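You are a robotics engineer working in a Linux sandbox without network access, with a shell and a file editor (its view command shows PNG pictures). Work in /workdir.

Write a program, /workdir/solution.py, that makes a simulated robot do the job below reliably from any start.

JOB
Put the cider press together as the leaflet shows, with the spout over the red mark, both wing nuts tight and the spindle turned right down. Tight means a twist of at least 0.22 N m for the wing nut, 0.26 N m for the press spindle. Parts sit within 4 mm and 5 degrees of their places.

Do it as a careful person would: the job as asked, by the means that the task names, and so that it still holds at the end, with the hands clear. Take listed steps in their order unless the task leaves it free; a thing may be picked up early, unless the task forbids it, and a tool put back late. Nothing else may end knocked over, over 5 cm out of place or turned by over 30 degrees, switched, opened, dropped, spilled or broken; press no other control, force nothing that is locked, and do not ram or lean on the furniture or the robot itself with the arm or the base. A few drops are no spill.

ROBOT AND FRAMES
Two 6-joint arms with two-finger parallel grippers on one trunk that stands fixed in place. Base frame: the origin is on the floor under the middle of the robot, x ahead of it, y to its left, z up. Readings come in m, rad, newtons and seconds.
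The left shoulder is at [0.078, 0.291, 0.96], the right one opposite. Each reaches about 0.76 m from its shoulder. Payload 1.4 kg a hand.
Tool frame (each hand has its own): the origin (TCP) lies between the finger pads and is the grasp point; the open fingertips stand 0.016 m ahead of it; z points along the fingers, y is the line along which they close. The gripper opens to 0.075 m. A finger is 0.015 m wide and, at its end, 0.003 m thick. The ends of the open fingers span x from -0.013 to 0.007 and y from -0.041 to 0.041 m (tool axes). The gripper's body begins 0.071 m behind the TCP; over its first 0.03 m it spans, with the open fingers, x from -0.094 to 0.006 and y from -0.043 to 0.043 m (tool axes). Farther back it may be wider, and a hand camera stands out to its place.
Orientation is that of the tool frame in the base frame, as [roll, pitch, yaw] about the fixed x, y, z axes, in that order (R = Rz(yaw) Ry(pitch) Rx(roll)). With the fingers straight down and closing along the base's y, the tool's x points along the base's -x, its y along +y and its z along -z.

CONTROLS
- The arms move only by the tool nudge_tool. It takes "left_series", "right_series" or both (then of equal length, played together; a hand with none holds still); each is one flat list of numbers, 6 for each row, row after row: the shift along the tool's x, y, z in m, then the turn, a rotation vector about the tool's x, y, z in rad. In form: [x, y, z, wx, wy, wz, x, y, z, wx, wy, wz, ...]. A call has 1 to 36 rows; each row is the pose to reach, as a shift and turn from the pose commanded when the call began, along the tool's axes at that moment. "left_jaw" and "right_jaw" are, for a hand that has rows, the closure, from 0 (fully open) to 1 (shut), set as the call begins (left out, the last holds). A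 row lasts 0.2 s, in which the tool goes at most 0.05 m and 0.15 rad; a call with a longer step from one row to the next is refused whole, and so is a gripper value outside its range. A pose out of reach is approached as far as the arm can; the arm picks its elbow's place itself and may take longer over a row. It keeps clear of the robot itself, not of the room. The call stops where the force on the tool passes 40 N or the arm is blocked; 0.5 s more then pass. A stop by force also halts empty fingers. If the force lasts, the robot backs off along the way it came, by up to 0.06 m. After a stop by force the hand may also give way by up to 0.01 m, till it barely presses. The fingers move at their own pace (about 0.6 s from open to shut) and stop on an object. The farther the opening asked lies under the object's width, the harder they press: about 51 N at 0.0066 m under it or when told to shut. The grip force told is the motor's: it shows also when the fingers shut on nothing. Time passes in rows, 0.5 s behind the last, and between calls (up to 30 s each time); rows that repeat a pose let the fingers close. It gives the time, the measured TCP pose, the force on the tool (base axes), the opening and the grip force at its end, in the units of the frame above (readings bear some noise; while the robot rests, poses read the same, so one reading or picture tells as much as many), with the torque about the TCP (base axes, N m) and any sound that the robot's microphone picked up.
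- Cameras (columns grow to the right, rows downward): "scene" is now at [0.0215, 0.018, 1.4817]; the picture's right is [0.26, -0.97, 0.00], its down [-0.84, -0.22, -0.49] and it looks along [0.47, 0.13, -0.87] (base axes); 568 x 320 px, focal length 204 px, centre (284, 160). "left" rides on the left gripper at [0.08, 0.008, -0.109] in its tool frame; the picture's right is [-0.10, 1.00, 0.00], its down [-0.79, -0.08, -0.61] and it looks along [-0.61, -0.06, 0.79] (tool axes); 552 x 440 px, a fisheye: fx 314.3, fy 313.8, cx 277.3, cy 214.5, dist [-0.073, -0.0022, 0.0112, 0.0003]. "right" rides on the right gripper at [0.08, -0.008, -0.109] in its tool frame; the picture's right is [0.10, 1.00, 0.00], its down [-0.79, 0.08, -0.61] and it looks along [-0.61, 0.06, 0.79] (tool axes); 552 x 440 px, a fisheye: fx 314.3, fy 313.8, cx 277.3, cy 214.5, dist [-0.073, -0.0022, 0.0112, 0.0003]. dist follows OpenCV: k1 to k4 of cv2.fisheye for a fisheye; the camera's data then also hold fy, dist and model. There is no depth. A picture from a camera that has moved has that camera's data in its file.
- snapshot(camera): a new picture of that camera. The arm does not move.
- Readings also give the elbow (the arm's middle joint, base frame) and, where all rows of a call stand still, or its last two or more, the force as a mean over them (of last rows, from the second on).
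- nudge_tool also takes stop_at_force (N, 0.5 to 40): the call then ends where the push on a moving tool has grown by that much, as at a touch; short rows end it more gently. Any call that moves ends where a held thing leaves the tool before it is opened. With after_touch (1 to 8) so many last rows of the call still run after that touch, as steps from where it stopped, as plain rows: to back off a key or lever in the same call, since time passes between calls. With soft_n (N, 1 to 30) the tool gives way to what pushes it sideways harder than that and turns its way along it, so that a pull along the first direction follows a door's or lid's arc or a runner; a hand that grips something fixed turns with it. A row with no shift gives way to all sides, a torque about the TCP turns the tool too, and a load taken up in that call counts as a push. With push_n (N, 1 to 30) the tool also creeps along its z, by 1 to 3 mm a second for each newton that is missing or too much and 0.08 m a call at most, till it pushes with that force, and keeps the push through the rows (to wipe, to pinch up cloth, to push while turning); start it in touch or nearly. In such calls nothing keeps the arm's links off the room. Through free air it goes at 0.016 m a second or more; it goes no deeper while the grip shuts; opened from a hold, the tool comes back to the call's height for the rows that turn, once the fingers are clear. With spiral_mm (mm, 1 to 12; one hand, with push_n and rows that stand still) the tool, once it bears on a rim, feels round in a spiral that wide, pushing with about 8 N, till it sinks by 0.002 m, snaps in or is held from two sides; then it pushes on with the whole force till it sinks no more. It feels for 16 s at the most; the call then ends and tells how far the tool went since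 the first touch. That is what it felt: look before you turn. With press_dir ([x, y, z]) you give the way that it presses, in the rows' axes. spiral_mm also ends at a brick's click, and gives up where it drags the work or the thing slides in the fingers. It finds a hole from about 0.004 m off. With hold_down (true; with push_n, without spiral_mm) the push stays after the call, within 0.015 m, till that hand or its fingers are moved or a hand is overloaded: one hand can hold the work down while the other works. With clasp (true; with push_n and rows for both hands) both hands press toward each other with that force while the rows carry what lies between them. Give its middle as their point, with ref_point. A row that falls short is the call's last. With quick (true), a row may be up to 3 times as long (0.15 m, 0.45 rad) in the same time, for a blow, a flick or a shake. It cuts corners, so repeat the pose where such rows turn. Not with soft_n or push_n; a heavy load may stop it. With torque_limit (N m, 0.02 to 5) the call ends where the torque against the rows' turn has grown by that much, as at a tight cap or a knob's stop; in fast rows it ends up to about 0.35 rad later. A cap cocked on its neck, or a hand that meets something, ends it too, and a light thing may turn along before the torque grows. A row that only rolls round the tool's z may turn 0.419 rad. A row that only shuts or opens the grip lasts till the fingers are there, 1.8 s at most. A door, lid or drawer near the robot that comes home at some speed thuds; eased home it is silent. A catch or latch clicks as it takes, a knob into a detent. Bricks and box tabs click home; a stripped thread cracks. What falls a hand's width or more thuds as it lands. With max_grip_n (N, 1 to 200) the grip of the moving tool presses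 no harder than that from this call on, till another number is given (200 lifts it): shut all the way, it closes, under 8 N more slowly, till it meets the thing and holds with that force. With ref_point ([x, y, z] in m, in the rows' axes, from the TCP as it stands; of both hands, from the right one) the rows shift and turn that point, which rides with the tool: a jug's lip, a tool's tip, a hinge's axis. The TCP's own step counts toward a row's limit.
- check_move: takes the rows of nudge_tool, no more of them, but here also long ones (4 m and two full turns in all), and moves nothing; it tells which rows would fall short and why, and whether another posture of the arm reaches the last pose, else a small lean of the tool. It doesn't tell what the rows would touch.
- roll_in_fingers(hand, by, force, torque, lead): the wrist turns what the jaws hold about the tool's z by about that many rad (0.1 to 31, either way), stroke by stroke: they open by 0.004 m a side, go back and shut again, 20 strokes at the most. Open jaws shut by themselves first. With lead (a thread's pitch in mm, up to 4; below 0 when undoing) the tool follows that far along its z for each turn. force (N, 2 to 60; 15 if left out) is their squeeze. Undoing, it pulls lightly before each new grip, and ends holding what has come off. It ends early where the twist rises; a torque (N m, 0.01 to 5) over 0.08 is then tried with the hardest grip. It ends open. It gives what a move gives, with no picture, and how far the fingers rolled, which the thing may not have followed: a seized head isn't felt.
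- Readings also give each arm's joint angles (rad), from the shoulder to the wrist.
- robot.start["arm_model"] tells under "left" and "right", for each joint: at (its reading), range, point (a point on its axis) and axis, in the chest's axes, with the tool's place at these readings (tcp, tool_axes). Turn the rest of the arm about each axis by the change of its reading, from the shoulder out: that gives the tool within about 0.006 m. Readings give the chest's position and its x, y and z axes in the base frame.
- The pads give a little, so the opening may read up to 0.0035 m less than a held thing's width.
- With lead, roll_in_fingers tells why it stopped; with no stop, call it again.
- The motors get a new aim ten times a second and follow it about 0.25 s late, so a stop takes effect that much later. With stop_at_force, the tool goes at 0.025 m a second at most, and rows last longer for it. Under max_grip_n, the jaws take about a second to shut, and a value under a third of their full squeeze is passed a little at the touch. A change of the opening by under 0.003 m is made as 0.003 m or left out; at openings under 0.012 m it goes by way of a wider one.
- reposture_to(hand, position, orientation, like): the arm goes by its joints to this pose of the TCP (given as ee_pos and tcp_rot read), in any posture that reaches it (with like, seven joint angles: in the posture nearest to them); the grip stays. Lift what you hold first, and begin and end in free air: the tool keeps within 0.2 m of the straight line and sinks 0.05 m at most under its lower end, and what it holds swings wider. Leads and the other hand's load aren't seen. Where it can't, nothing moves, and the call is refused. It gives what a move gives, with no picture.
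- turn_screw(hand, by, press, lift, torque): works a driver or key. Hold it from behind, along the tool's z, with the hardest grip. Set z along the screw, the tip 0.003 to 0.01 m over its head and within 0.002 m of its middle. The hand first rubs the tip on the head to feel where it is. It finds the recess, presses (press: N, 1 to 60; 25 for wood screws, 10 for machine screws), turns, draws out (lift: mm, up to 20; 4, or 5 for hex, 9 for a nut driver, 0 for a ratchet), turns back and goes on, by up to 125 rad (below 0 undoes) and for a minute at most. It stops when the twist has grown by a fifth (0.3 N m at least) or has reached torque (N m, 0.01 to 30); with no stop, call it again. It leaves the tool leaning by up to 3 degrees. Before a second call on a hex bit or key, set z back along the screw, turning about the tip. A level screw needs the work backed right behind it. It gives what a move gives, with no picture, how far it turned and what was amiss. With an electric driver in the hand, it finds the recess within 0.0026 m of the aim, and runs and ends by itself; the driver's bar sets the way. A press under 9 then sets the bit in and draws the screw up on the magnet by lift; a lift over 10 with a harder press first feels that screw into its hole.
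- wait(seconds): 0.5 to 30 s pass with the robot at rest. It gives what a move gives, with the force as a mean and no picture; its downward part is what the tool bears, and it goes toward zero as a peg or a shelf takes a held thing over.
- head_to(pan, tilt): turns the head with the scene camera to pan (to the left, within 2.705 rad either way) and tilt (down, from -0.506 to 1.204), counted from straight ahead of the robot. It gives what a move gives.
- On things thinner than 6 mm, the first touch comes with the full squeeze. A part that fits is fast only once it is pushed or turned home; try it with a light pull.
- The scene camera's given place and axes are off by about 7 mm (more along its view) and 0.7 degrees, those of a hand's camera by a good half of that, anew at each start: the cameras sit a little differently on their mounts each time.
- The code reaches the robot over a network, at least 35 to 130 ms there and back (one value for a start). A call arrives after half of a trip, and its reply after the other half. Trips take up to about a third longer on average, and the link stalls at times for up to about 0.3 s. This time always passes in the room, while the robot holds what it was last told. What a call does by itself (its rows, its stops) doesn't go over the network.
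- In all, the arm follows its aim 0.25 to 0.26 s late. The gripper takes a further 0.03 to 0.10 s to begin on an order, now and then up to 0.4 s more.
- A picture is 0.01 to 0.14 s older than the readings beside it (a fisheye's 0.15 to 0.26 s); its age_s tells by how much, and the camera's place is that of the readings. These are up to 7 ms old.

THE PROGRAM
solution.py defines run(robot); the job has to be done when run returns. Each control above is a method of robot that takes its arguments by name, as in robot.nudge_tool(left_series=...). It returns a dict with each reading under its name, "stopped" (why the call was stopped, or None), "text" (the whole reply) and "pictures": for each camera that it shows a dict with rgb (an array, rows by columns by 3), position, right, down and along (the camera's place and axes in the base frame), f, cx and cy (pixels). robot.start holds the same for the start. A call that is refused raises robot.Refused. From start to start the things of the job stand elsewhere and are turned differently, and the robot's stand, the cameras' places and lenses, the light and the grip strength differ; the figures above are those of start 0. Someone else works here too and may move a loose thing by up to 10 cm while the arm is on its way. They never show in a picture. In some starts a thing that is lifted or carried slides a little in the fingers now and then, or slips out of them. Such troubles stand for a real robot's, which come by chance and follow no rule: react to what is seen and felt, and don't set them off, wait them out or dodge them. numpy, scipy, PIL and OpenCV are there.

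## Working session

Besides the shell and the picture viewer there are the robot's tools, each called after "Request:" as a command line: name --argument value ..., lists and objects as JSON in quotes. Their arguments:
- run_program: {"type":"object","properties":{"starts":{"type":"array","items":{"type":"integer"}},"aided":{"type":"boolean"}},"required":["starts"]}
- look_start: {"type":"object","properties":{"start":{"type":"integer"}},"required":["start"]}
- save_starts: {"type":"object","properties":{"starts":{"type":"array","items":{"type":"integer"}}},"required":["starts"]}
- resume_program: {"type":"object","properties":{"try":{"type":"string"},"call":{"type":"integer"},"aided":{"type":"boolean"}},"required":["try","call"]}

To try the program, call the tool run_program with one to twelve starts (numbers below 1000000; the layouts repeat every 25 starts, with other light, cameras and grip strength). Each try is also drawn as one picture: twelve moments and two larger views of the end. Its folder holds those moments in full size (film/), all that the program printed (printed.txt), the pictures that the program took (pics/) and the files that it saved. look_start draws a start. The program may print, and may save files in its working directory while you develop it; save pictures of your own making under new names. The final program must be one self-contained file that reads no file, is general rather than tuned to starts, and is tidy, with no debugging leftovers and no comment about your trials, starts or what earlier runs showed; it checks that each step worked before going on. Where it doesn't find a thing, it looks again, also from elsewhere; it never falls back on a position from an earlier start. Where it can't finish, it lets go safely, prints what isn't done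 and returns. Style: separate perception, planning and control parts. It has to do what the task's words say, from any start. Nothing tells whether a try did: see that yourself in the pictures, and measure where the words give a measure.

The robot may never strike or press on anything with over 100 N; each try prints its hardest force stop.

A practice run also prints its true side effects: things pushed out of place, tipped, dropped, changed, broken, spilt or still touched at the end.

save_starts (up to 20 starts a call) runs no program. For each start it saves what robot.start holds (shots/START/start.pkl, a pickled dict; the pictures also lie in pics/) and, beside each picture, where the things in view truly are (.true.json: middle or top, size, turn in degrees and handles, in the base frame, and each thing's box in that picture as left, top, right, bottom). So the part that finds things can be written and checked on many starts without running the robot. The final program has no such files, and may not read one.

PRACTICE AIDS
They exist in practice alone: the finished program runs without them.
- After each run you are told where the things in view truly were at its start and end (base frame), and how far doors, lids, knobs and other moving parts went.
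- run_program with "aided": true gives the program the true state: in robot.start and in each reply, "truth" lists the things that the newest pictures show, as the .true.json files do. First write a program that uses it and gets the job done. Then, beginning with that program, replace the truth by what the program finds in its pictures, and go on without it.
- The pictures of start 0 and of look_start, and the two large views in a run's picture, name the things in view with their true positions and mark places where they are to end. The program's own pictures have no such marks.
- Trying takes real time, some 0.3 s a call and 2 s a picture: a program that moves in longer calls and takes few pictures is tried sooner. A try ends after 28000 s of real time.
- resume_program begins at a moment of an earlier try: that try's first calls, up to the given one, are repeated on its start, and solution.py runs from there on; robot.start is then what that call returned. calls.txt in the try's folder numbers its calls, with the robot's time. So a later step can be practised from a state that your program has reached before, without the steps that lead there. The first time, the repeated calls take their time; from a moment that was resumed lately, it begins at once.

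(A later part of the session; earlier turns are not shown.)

View /workdir/view/a.png

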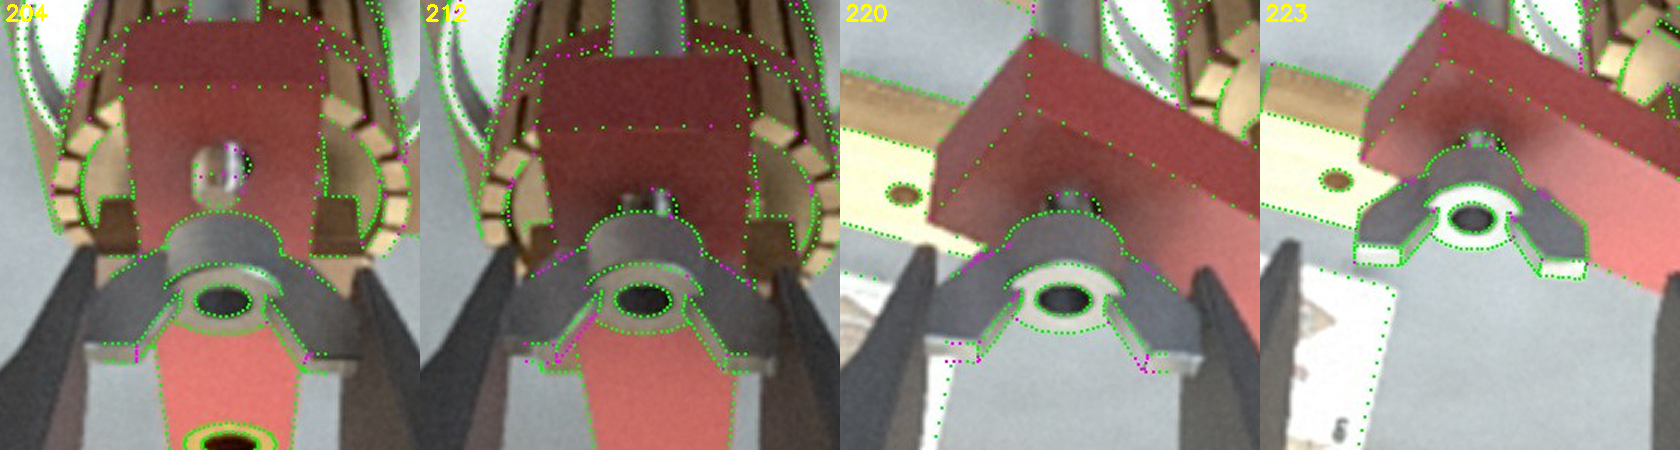

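```bash
cd /workdir && cat build.sh && wc -l src/* dev/* && cat src/00_geometry.py src/10_models.py
```

```text
#!/bin/bash
# ./build.sh [extra files appended]  -> solution.py
cd /workdir; cat src/[0-9]*.py "$@" > solution.py; python3 -m py_compile solution.py
   214 src/00_geometry.py
   292 src/10_models.py
   354 src/20_perception.py
   279 src/30_planning.py
   104 src/40_control.py
   104 src/50_job.py
    14 dev/a1.py
    13 dev/a2.py
    20 dev/b1.pkl
    55 dev/b1.py
    29 dev/b2.pkl
    51 dev/b2.py
    41 dev/ba.py
    13 dev/c1.py
    54 dev/c2.py
    14 dev/cam0.py
    10 dev/ex1.py
    36 dev/ex2.py
    32 dev/ex3.py
    46 dev/ex4.py
     9 dev/ex5.py
    24 dev/ex6.py
    37 dev/ex7.py
    51 dev/ex_base.py
    26 dev/f1.py
    16 dev/f2.py
    43 dev/f3.py
    32 dev/fake.py
    10 dev/fing.pkl
    19 dev/g1.py
   206 dev/geo.py
    69 dev/hooks.py
    71 dev/kin.py
     8 dev/l1.py
    20 dev/l2.py
    61 dev/lib.py
    14 dev/o.py
    10 dev/p1.py
    15 dev/p2.py
    13 dev/p3.py
    85 dev/parts.py
    10 dev/q.py
     7 dev/s1.pkl
    22 dev/s1.py
    38 dev/s2.py
    26 dev/seed.py
    20 dev/t1.py
    41 dev/track.py
    15 dev/truth.py
     5 dev/v1.py
     3 dev/v2.py
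    12 dev/v3.py
  2813 total
import functools
import itertools
from collections import namedtuple

import cv2
import numpy as np
from scipy.sparse.csgraph import dijkstra
from scipy.spatial import ConvexHull
from scipy.spatial.transform import Rotation

TABLE = 0.74
EX, EY, EZ = np.eye(3)
DEG = np.pi / 180


class Trouble(Exception):
    """A step didn't work out."""


# ======================================================================== geometry
# Poses are 4 x 4 matrices; all helpers also take stacks of them.

def pose(R=np.eye(3), p=(0, 0, 0)):
    R, p = np.asarray(R), np.asarray(p)
    T = np.zeros(np.broadcast_shapes(R.shape[:-2], p.shape[:-1]) + (4, 4))
    T[..., :3, :3], T[..., :3, 3], T[..., 3, 3] = R, p, 1
    return T


def shift(x=0.0, y=0.0, z=0.0):
    return pose(p=np.stack(np.broadcast_arrays(x, y, z), -1))


def rotation(vector):
    vector = np.array(vector, float)
    return Rotation.from_rotvec(vector.reshape(-1, 3)).as_matrix().reshape(vector.shape + (3,))


def turn(axis, angle):
    return pose(rotation(np.multiply.outer(angle, axis)))


def upright(x, y, z, yaw):
    return shift(x, y, z) @ turn(EZ, yaw)


def inv(T):
    R = np.swapaxes(T[..., :3, :3], -1, -2)
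    return pose(R, -(R @ T[..., :3, 3:])[..., 0])


def from_twist(v):
    v = np.asarray(v, float)
    return pose(rotation(v[..., 3:]), v[..., :3])


def to_twist(T):
    w = Rotation.from_matrix(T[..., :3, :3].reshape(-1, 3, 3)).as_rotvec()
    return np.concatenate([T[..., :3, 3], w.reshape(T.shape[:-2] + (3,))], -1)


def adjoint(T):
    R = T[:3, :3]
    return np.block([[R, np.cross(T[:3, 3], R.T).T], [np.zeros((3, 3)), R]])


def apply(T, X):
    moved = np.asarray(X) @ np.swapaxes(T[..., :3, :3], -1, -2)
    return moved + (T[:3, 3] if T.ndim == 2 else T[..., None, :3, 3])


def norm(v):
    return np.sqrt((np.asarray(v) ** 2).sum(-1))


def unit(v):
    return v / (norm(v)[..., None] + 1e-12)


def wrap(angle, period=2 * np.pi):
    return (angle + period / 2) % period - period / 2


def yaw_of(T):
    return np.arctan2(T[..., 1, 0], T[..., 0, 0])


def tilt_of(T):
    return np.arccos(np.clip(T[..., 2, 2], -1, 1))


def between(A, B, share):
    """Poses on the straight way from A to B."""
    return A @ from_twist(np.multiply.outer(share, to_twist(inv(A) @ B)))


def gap(A, B):
    """The distance and the angle between two poses."""
    twist = to_twist(inv(A) @ B)
    return norm(twist[..., :3]), norm(twist[..., 3:])


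def matrix_root(covariance):
    values, vectors = np.linalg.eigh(covariance)
    return vectors * np.sqrt(np.maximum(values, 0))


class Shape:
    """A rigid model: edges to match in pictures, and solids that hide things and stand in the way."""

    def __init__(self, spacing):
        self.spacing = spacing
        self.samples = np.zeros((0, 4, 3))      # point, tangent and the normals of the two faces
        self.hulls, self.cylinders = [], []

    def _add(self, *columns):
        self.samples = np.vstack([self.samples, np.stack(np.broadcast_arrays(*columns), 1)])

    def _steps(self, length):
        count = max(2, int(round(length / self.spacing)))
        return (np.arange(count) + 0.5) / count

    def line(self, a, b, n1, n2=None):
        a, b = np.asarray(a, float), np.asarray(b, float)
        self._add(a + self._steps(norm(b - a))[:, None] * (b - a), unit(b - a), n1, n1 if n2 is None else n2)

    def circle(self, radius, z, up=1, out=0, at=np.eye(4), span=(0, 2 * np.pi)):
        """An edge between a face that looks up (1) or down (-1) and one that looks out (1) or in (-1); 0 for none."""
        a = span[0] + self._steps(max(radius * (span[1] - span[0]), 10 * self.spacing)) * (span[1] - span[0])
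        radial = np.stack([np.cos(a), np.sin(a), 0 * a], 1)
        n1, n2 = (up * EZ if up else out * radial), (out * radial if out else up * EZ)
        R = at[:3, :3].T
        self._add(apply(at, radius * radial + z * EZ), np.cross(EZ, radial) @ R, n1 @ R, n2 @ R)

    def hull(self, points, edges=True):
        hull = ConvexHull(points)
        self.hulls.append(np.unique(hull.equations.round(7), axis=0))
        normals = hull.equations[:, :3]
        for i, neighbours in enumerate(hull.neighbors if edges else []):
            for corner, j in enumerate(neighbours):
                if j > i and normals[i] @ normals[j] < 0.95:
                    self.line(*hull.points[np.delete(hull.simplices[i], corner)], normals[i], normals[j])

    def prism(self, polygon, z0, z1, at=np.eye(4), edges=True):
        self.hull(apply(at, [(x, y, z) for x, y in polygon for z in (z0, z1)]), edges)

    def box(self, length, width, z0, z1, at=np.eye(4), edges=True):
        self.prism([(i * length / 2, j * width / 2) for i in (-1, 1) for j in (-1, 1)], z0, z1, at, edges)

    def cylinder(self, radius, z0, z1, at=np.eye(4), bore=0.0, ends=(True, True), outline=True):
        self.cylinders.append((at, inv(at), radius, z0, z1, bore, outline))
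        for z, up, shown in zip((z0, z1), (-1, 1), ends):
            if shown:
                self.circle(radius, z, up, 1, at)
            if shown and bore:
                self.circle(bore, z, up, 0, at)

    def edges(self, eye):
        """Points and tangents of the edges that face the eye."""
        X, tangent, n1, n2 = self.samples.transpose(1, 0, 2)
        view = unit(eye - X)
        facing = np.maximum((view * n1).sum(1), (view * n2).sum(1)) > 0.05
        points, tangents = [X[facing]], [tangent[facing]]
        for at, back, radius, z0, z1, _, outline in self.cylinders:
            e = apply(back, eye)
            if outline and norm(e[:2]) > 1.2 * radius:
                z = z0 + self._steps(z1 - z0) * (z1 - z0)
                for a in np.arctan2(e[1], e[0]) + np.array([-1, 1]) * np.arccos(radius / norm(e[:2])):
                    points.append(apply(at, radius * np.array([np.cos(a), np.sin(a), 0]) + z[:, None] * EZ))
                    tangents.append(np.tile(at[:3, 2], (len(z), 1)))
        return np.vstack(points), np.vstack(tangents)

    def hides(self, eye, X, grow=-0.0003):
        """Which of the points lie behind or inside a solid, with the solids grown by that much."""
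        hidden = np.zeros(len(X), bool)
        with np.errstate(divide="ignore", invalid="ignore"):
            for planes in self.hulls:
                rate = (X - eye) @ planes[:, :3].T
                t = (grow - planes[:, :3] @ eye - planes[:, 3]) / rate
                enter, leave = np.where(rate < 0, t, 0).max(1), np.where(rate >= 0, t, 1).min(1)
                hidden |= (enter < leave) & (enter < 1)
            for at, back, radius, z0, z1, bore, _ in self.cylinders:
                e, d = apply(back, eye), (X - eye) @ at[:3, :3]
                a, b, c = (d[:, :2] ** 2).sum(1), d[:, :2] @ e[:2], e[:2] @ e[:2]
                ta, tb = (z0 - grow - e[2]) / d[:, 2], (z1 + grow - e[2]) / d[:, 2]
                root = np.sqrt(b * b - a * (c - (radius + grow) ** 2))
                enter = np.maximum(np.maximum(np.minimum(ta, tb), (-b - root) / a), 0)
                leave = np.minimum(np.minimum(np.maximum(ta, tb), (-b + root) / a), 1)
                hit = enter < leave
                if bore:
                    hit &= np.maximum(*(a * t * t + 2 * b * t + c for t in (enter, leave))) > (bore - grow) ** 2
                hidden |= hit
        return hidden

    def distance(self, X):
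        """How far the points are from the solids, at the least; negative inside."""
        least = np.full(len(X), np.inf)
        for planes in self.hulls:
            least = np.minimum(least, (planes[:, :3] @ X.T + planes[:, 3:]).max(0))
        for _, back, radius, z0, z1, bore, _ in self.cylinders:
            P = apply(back, X)
            side, end = np.maximum(r - radius, bore - r if bore else -1), np.maximum(P[:, 2] - z1, z0 - P[:, 2])
            least = np.minimum(least, np.where((side > 0) & (end > 0), np.hypot(side, end), np.maximum(side, end)))
        return least

    def finish(self):
        """Notes the model's extent."""
        points = self.samples[:, 0]
        self.middle = (points.min(0) + points.max(0)) / 2
        self.radius = norm(points - self.middle).max() + 0.002
        sparse = points[np.unique((points / (self.radius / 8)).round(), axis=0, return_index=True)[1]]
        self.bulk = np.vstack([sparse, self.middle + (sparse[::3] - self.middle) * [0.5, 0.5, 1]])
        return self


# ======================================================================== models
# Each part has its origin in the middle of its underside, with z up.

BASE_TOP, ROD_X, SHOULDER, ROD_TOP = 0.026, 0.102, 0.182, 0.208
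PAN_FLOOR, PAN_RIM, PAN_TOP = 0.004, 0.0763, 0.024
BASKET_RIM, PULP, BASKET_TOP = 0.051, 0.072, 0.090
RIB_Y, BOARD_TOP = 0.020, 0.032
RECESS, BLOCK_TOP, PAD_TOP, BEAM_TOP = 0.016, 0.022, 0.022, 0.018
HUB_FOOT, BAR_Z, SPINDLE_TOP = 0.058, 0.071, 0.082


def frame_shape():
    """The rods stand on the x axis; the red mark is at the -y edge."""
    S = Shape(0.004)
    S.box(0.25, 0.1756, 0, BASE_TOP - 0.0008)
    S.spacing = 0.002
    for s in (-1, 1):
        at = shift(s * ROD_X)
        S.prism([(0.0122 * np.cos(a), 0.0122 * np.sin(a)) for a in np.arange(6) * np.pi / 3], BASE_TOP, 0.030, at)
        S.cylinder(0.0068, 0.030, SHOULDER, at, ends=(False, True))
        S.cylinder(0.004, SHOULDER, ROD_TOP - 0.0014, at, ends=(False, True))
        for t in (-1, 1):
            S.cylinder(0.0042, BASE_TOP, BASE_TOP + 0.0045, shift(s * 0.0592, t * 0.0592), ends=(False, True))
        S.line((s * 0.016, -0.0878, BASE_TOP), (s * 0.016, -0.0726, BASE_TOP), EZ)
    S.line((-0.016, -0.0726, BASE_TOP), (0.016, -0.0726, BASE_TOP), EZ)
    return S


def pan_shape():
    """The spout points along -y."""
    S = Shape(0.005)
    S.cylinder(0.0778, 0, PAN_TOP, bore=0.0747)
    S.cylinder(0.0747, 0, PAN_FLOOR, ends=(False, False), outline=False)
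    S.circle(0.0747, PAN_FLOOR, 0, -1)
    S.spacing = 0.0015
    for a in np.pi / 4 + np.arange(4) * np.pi / 2:
        S.box(0.0072, 0.008, PAN_FLOOR, 0.0112, turn(EZ, a) @ shift(0.0614))
    S.cylinder(0.0063, 0.078, 0.110, shift(z=0.0085) @ turn(EX, np.pi / 2), ends=(False, True))
    return S


def basket_shape():
    S = Shape(0.004)
    S.cylinder(0.0545, 0, BASKET_TOP - 0.0004, bore=0.0473)
    S.cylinder(0.0473, 0, PULP, ends=(False, False), outline=False)
    S.circle(0.0473, PULP - 0.002, 0, -1)
    for z0, z1 in ((0.0127, 0.0217), (0.059, 0.068)):
        S.cylinder(0.0561, z0, z1, bore=0.0545)
    return S


def board_shape():
    """The origin is the middle of the whole round; the board lies on the +y side of it."""
    S = Shape(0.002)
    radius, gap, top = 0.0452, 0.0012, 0.0137
    a0 = np.arcsin(gap / radius)
    x = radius * np.cos(a0)
    S.prism([(radius * np.cos(a), radius * np.sin(a)) for a in np.linspace(a0, np.pi - a0, 13)], 0, top, edges=False)
    for z, s in ((0, -1), (top, 1)):
        S.circle(radius, z, s, 1, span=(a0, np.pi - a0))
        S.line((-x, gap, z), (x, gap, z), s * EZ, -EY)
        S.line((s * x, gap, 0), (s * x, gap, top), s * EX, -EY)
    S.box(0.0557, 0.0116, top, BOARD_TOP - 0.0003, shift(0, RIB_Y))
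    return S


def block_shape():
    S = Shape(0.002)
    S.box(0.0438, 0.0718, 0, BLOCK_TOP - 0.0003)
    S.circle(0.0163, BLOCK_TOP - 0.0003)
    return S


def pad_shape():
    S = Shape(0.0015)
    S.cylinder(0.0148, 0.0022, 0.0197)
    S.circle(0.0129, PAD_TOP)
    return S


def beam_shape():
    S = Shape(0.004)
    S.box(0.24, 0.0317, 0, BEAM_TOP - 0.0003)
    S.spacing = 0.0015
    for x, radius in ((-ROD_X, 0.0045), (ROD_X, 0.0045), (0, 0.0117), (0, 0.0072)):
        S.circle(radius, BEAM_TOP - 0.0003, at=shift(x))
    return S


def nut_shape():
    """The wings lie along x."""
    S = Shape(0.001)
    S.cylinder(0.0089, 0, 0.0098)
    S.circle(0.0041, 0.0098)
    wing = [(0.0062, 0.002), (0.0089, 0.002), (0.0199, 0.0112), (0.0199, 0.0198), (0.012, 0.0198), (0.0062, 0.0098)]
    for s in (-1, 1):
        S.prism([(s * x, z) for x, z in wing], -0.0025, 0.0025, turn(EX, np.pi / 2))
    return S


def spindle_shape():
    """The origin is the tip; the bar lies along x."""
    S = Shape(0.0015)
    S.cylinder(0.0067, 0.001, HUB_FOOT, ends=(True, False))
    S.spacing = 0.001
    S.cylinder(0.0128, HUB_FOOT, SPINDLE_TOP - 0.0018)
    S.circle(0.0108, SPINDLE_TOP)
    S.spacing = 0.0015
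    for s in (-1, 1):
        S.cylinder(0.0045, 0.013, 0.038, shift(z=BAR_Z) @ turn(EY, s * np.pi / 2), ends=(False, True))
    return S


def rest_shape():
    S = Shape(0.003)
    S.box(0.09, 0.06, 0, 0.0338)
    S.circle(0.0074, 0.0338)
    return S


def leaflet_shape():
    """The origin is the middle of the sheet's foot; the sheet leans back along +y."""
    S = Shape(0.008)
    corners = np.array([(-0.21, 0, 0.002), (0.21, 0, 0.002), (0.21, 0.154, 0.265), (-0.21, 0.154, 0.265)])
    for a, b in zip(corners, np.roll(corners, 1, 0)):
        S.line(a, b, unit(np.array([0, -0.265, 0.154])))
    S.hull(np.vstack([corners, [(-0.21, 0.193, 0), (0.21, 0.193, 0)]]), edges=False)
    return S


SHAPES = {kind: make().finish() for kind, make in dict(
    frame=frame_shape, pan=pan_shape, basket=basket_shape, board=board_shape, block=block_shape, pad=pad_shape,
    beam=beam_shape, nut=nut_shape, spindle=spindle_shape, rest=rest_shape, leaflet=leaflet_shape).items()}



def round_pinches(count, radius, z, width):
    axes = [np.array([np.cos(a), np.sin(a), 0]) for a in np.arange(count) * (2 if radius else 1) * np.pi / count]
    return [(radius * axis + z * EZ, axis, width, 0) for axis in axes]


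# Where a part can be pinched: the point, the line along which the fingers close, the width, and a penalty.
PINCHES = dict(
    pan=round_pinches(24, PAN_RIM, 0.016, 0.003),
    basket=round_pinches(20, BASKET_RIM, 0.082, 0.007),
    board=[((x, RIB_Y, 0.024), EY, 0.012, 15 * abs(x)) for x in (-0.018, -0.009, 0, 0.009, 0.018)]
    + [((0, RIB_Y, 0.026), EX, 0.056, 0.5)],
    block=[((0, y, 0.012), EX, 0.044, 15 * abs(y)) for y in (-0.02, -0.01, 0, 0.01, 0.02)],
    pad=round_pinches(12, 0, 0.013, 0.03),
    beam=[((x, 0, 0.009), EY, 0.032, 20 * abs(x)) for x in np.arange(-4, 5) * 0.015],
    nut=[((0, 0, 0.0055), rotation(a * EZ) @ EY, 0.018, abs(a)) for a in np.arange(-2, 3) * 0.25]
    + [((0, 0, 0.015), EX, 0.04, 0.2)],
    spindle=[((0, 0, SPINDLE_TOP - 0.009), EY, 0.026, 0)]
    + [((0, 0, z), rotation(a * EZ) @ EX, 0.014, 0.6 - 8 * z) for z in (0.028, 0.038, 0.048) for a in np.arange(-3, 4) * 0.2]
    + [((x, 0, BAR_Z), rotation(a * EX) @ EZ, 0.009, 0.6) for x in (-0.028, 0.028) for a in np.arange(-3, 4) * 0.2],
    rest=[((x, 0, 0.024), EY, 0.06, 10 * abs(x)) for x in (-0.02, 0, 0.02)])

OPEN = 0.075


def finger_outline(side, eye):
    """The open fingers as the hand's camera sees them."""
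    S = Shape(0.0015)
    inner = [(-0.0314, 0, -0.018), (-0.0139, 0, 0.008), (-0.0052, 0, 0.016), (0.0053, 0, 0.016), (0.0053, 0.0027, 0.016)]
    for finger, thickness in ((-1, (0.0066, 0.0128, 0.0215, 0.0252)), (1, (0.007, 0.0133, 0.022, 0.0268))):
        outer = [(0.0032, y, z) for y, z in zip(thickness, (0, -0.02, -0.04, -0.052))]
        points = (np.array(inner + outer) + OPEN / 2 * EY) * [1, finger if side == "right" else -finger, 1]
            S.line(a, b, unit(eye - a))
    return S.finish()


def gripper_shape(opening):
    S = Shape(0.01)
    waist = [(-0.02, 0, 0), (0.0055, 0, 0), (0.004, 0.007, 0), (-0.02, 0.005, 0)]
    tip = [(x, y, 0.016) for x in (-0.0052, 0.0053) for y in (0, 0.003)] + [(-0.0139, 0, 0.008)]
    root = [(-0.07, 0, -0.065), (0.006, 0, -0.065), (0.004, 0.023, -0.04), (0.004, 0.029, -0.065), (-0.07, 0.027, -0.065)]
    for s, points in itertools.product((-1, 1), (waist + tip, waist + root)):
        S.hull((np.array(points) + opening / 2 * EY) * [1, s, 1], edges=False)
    S.box(0.1, 0.13, -0.2, -0.055, shift(-0.044), edges=False)
    return S


def hand_balls():
    """Balls that fill the shut hand: x, y, z in the tool's axes, radius, and the share of the opening that adds to y."""
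    finger = [(0.0138, 0.0022, (-0.004, 0.003)), (0.007, 0.003, (-0.011, -0.004, 0.003)),
              (-0.003, 0.004, (-0.018, -0.008, 0.002)), (-0.014, 0.006, (-0.024, -0.012, 0)),
              (-0.028, 0.009, (-0.032, -0.017, -0.003)), (-0.044, 0.012, (-0.047, -0.026, -0.006)),
              (-0.058, 0.014, (-0.064, -0.036, -0.008)), (-0.072, 0.016, (-0.088, -0.05, -0.008))]
    balls = [(x, s * r, z, r, s / 2) for z, r, xs in finger for x in xs for s in (-1, 1)]
    balls += [(x, y, -0.092, 0.02, 0) for x in (-0.08, -0.044, -0.008) for y in (-0.032, 0, 0.032)]
    balls += [(-0.083, 0, -0.108, 0.024, 0), (-0.044, 0, -0.125, 0.035, 0), (-0.044, 0, -0.166, 0.04, 0)]
    balls += [(x, 0, -0.128, 0.014, 0) for x in (0.005, 0.03, 0.055)] + [(0.088, 0, -0.12, 0.025, 0)]
    return np.array(balls)


def platform_shape():
    S = Shape(0.05)
    S.box(0.4, 1.0, TABLE, 0.9, shift(-0.038))
    S.cylinder(0.05, 0.9, 1.5, shift(-0.03))
    return S.finish()


HAND_BALLS, PLATFORM = hand_balls(), platform_shape()


class Kinematics:
    """One arm: the ideal chain of its readings, and the true one, whose faults are learnt from pictures."""

    LOW = np.array([-2.583, -1.536, 0.035, -1.536, 0.035, -2.059])
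    HIGH = np.array([3.019, 2.059, 3.054, 1.536, 3.107, 2.059])
    MASSES = ((1, 1.47, (0, 0, 0.13)), (2, 0.98, (-0.05, 0, 0.12)), (3, 0.47, (0, 0, 0.055)),
              (4, 0.4, (0, 0, 0)), (5, 0.6, (0.01, 0, 0.07)))
    # joint offsets, joint sag per N m, place of the base, place of the tool, and the slack in the joints
    FAULT_SPREAD = np.r_[0.015, 0.02, 0.025, 0.035, 0.035, 0.045, 0, 0.002, 0.003, 0.01, 0.015, 0.01,
                         [0.004] * 3, 0.012, 0.02, 0.005, [0.0012] * 3, [0.005] * 3,
                         0.001, 0.0008, 0.001, 0.002, 0.002, 0.003]
    SLACK = slice(24, 30)

    def __init__(self, side):
        self.sign = 1 if side == "left" else -1
        self.base = np.array([0.06, 0.3 * self.sign, 0.96])
        self.axes = np.array([-self.sign * EZ, EY, EY, EY, -self.sign * EX, -self.sign * EZ])
        self.faults = np.zeros(len(self.FAULT_SPREAD))

    def chain(self, q):
        """The six links' frames and the tool's."""
        angles = np.asarray(q) - [0, 0, 0, 0, np.pi / 2, 0]
        steps = (self.base, (0.02, 0, 0), (0, 0, 0.264), (-0.06, 0, 0.245), (0, 0, 0.0739), (0, 0, 0))
        frames = [np.eye(4)]
        for i, step in enumerate(steps):
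            frames.append(frames[-1] @ pose(rotation(angles[..., i, None] * self.axes[i]), step))
        return frames[1:] + [frames[-1] @ shift(0.044, 0, 0.1663)]

    def gravity(self, q):
        frames = self.chain(q)
        weights = [(k, -9.81 * mass * EZ, (frames[k] @ np.r_[centre, 1])[..., :3]) for k, mass, centre in self.MASSES]
        return np.stack([(frames[j][..., :3, :3] @ self.axes[j] * sum(
            np.cross(centre - frames[j][..., :3, 3], force) for k, force, centre in weights if k >= j)).sum(-1)
            for j in range(6)], -1)

    def true_chain(self, q, faults=None):
        f = self.faults if faults is None else faults
        stand = pose(p=self.base) @ from_twist(f[..., 12:18]) @ pose(p=-self.base)
        frames = self.chain(q + f[..., :6] + f[..., 6:12] * self.gravity(q) + f[..., self.SLACK])
        return [stand @ F for F in frames[:-1]] + [stand @ frames[-1] @ from_twist(f[..., 18:24])]

    def balls(self, q, opening):
        """Centres and radii of balls that fill the hand, the wrist and the forearm, and the tool's pose."""
        frames = self.true_chain(q)
        hand = HAND_BALLS[:, :3] + np.multiply.outer(np.multiply.outer(opening, HAND_BALLS[:, 4]), EY)
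        wrist = [(0, 0, 0), (-0.05, 0, 0.03), (-0.062, 0, 0.074)]
        forearm = [(-0.06, 0, z) for z in (0.02, 0.08, 0.14, 0.2)]
        centres = [apply(frames[6], hand), apply(frames[3], wrist), apply(frames[2], forearm)]
        return np.concatenate(centres, -2), np.r_[HAND_BALLS[:, 3], [0.045] * 7], frames[6]

    def ideal_joints(self, T):
        """Joint angles for ideal tool poses, and how far they are from the limits (negative: out of reach)."""
        x, z = T[..., :3, 0], T[..., :3, 2]
        wrist = T[..., :3, 3] - 0.044 * x - 0.1663 * z - self.base
        bearing = np.arctan2(wrist[..., 1], wrist[..., 0])
        out = np.stack([np.cos(bearing), np.sin(bearing), 0 * bearing], -1)
        pitch = wrap(np.arctan2((z * out).sum(-1), z[..., 2]) - 2.6) + 2.6
        ahead = out * np.cos(pitch)[..., None] - EZ * np.sin(pitch)[..., None]
        u = norm(wrist[..., :2]) - 0.02 - 0.0739 * np.sin(pitch)
        w = wrist[..., 2] - 0.0739 * np.cos(pitch)
        upper, fore = 0.264, np.hypot(0.245, 0.06)
        stretch = (u * u + w * w - upper ** 2 - fore ** 2) / (2 * upper * fore)
        bend = np.arccos(np.clip(stretch, -1, 1))
        shoulder = np.arctan2(u, w) - np.arctan2(fore * np.sin(bend), upper + fore * np.cos(bend))
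        elbow = bend + np.arctan2(0.06, 0.245)
        q = np.stack([-self.sign * bearing, shoulder, elbow, pitch - shoulder - elbow,
                      np.arccos(np.clip(-self.sign * (z * np.cross(EZ, out)).sum(-1), -1, 1)),
                      -self.sign * np.arctan2((np.cross(ahead, x) * z).sum(-1), (ahead * x).sum(-1))], -1)
        return q, np.minimum(np.minimum(q - self.LOW, self.HIGH - q).min(-1), 3 * (0.99 - stretch))

    def overhead(self, x, y, z, yaw=None):
        """The tool at that point, as nearly fingers down as the arm gets it there, its camera looking along yaw."""
        bearing = np.arctan2(y - self.base[1], x - self.base[0])
        roll = 0 if yaw is None else yaw - bearing
        T = upright(x, y, z, bearing) @ turn(EY, -np.arange(90) * DEG) @ turn(EZ, roll) @ turn(EY, np.pi)
        return T[np.argmax(self.joints(T, 1)[1] > 0.1)]

    def joints(self, T, rounds=3):
        """Joint readings at which the tool truly has these poses, and their distance from the limits."""
        aim = T
        for _ in range(rounds):
            q, _ = self.ideal_joints(aim)
            aim = T @ inv(self.true_chain(q)[-1]) @ self.chain(q)[-1]
        return self.ideal_joints(aim)
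```

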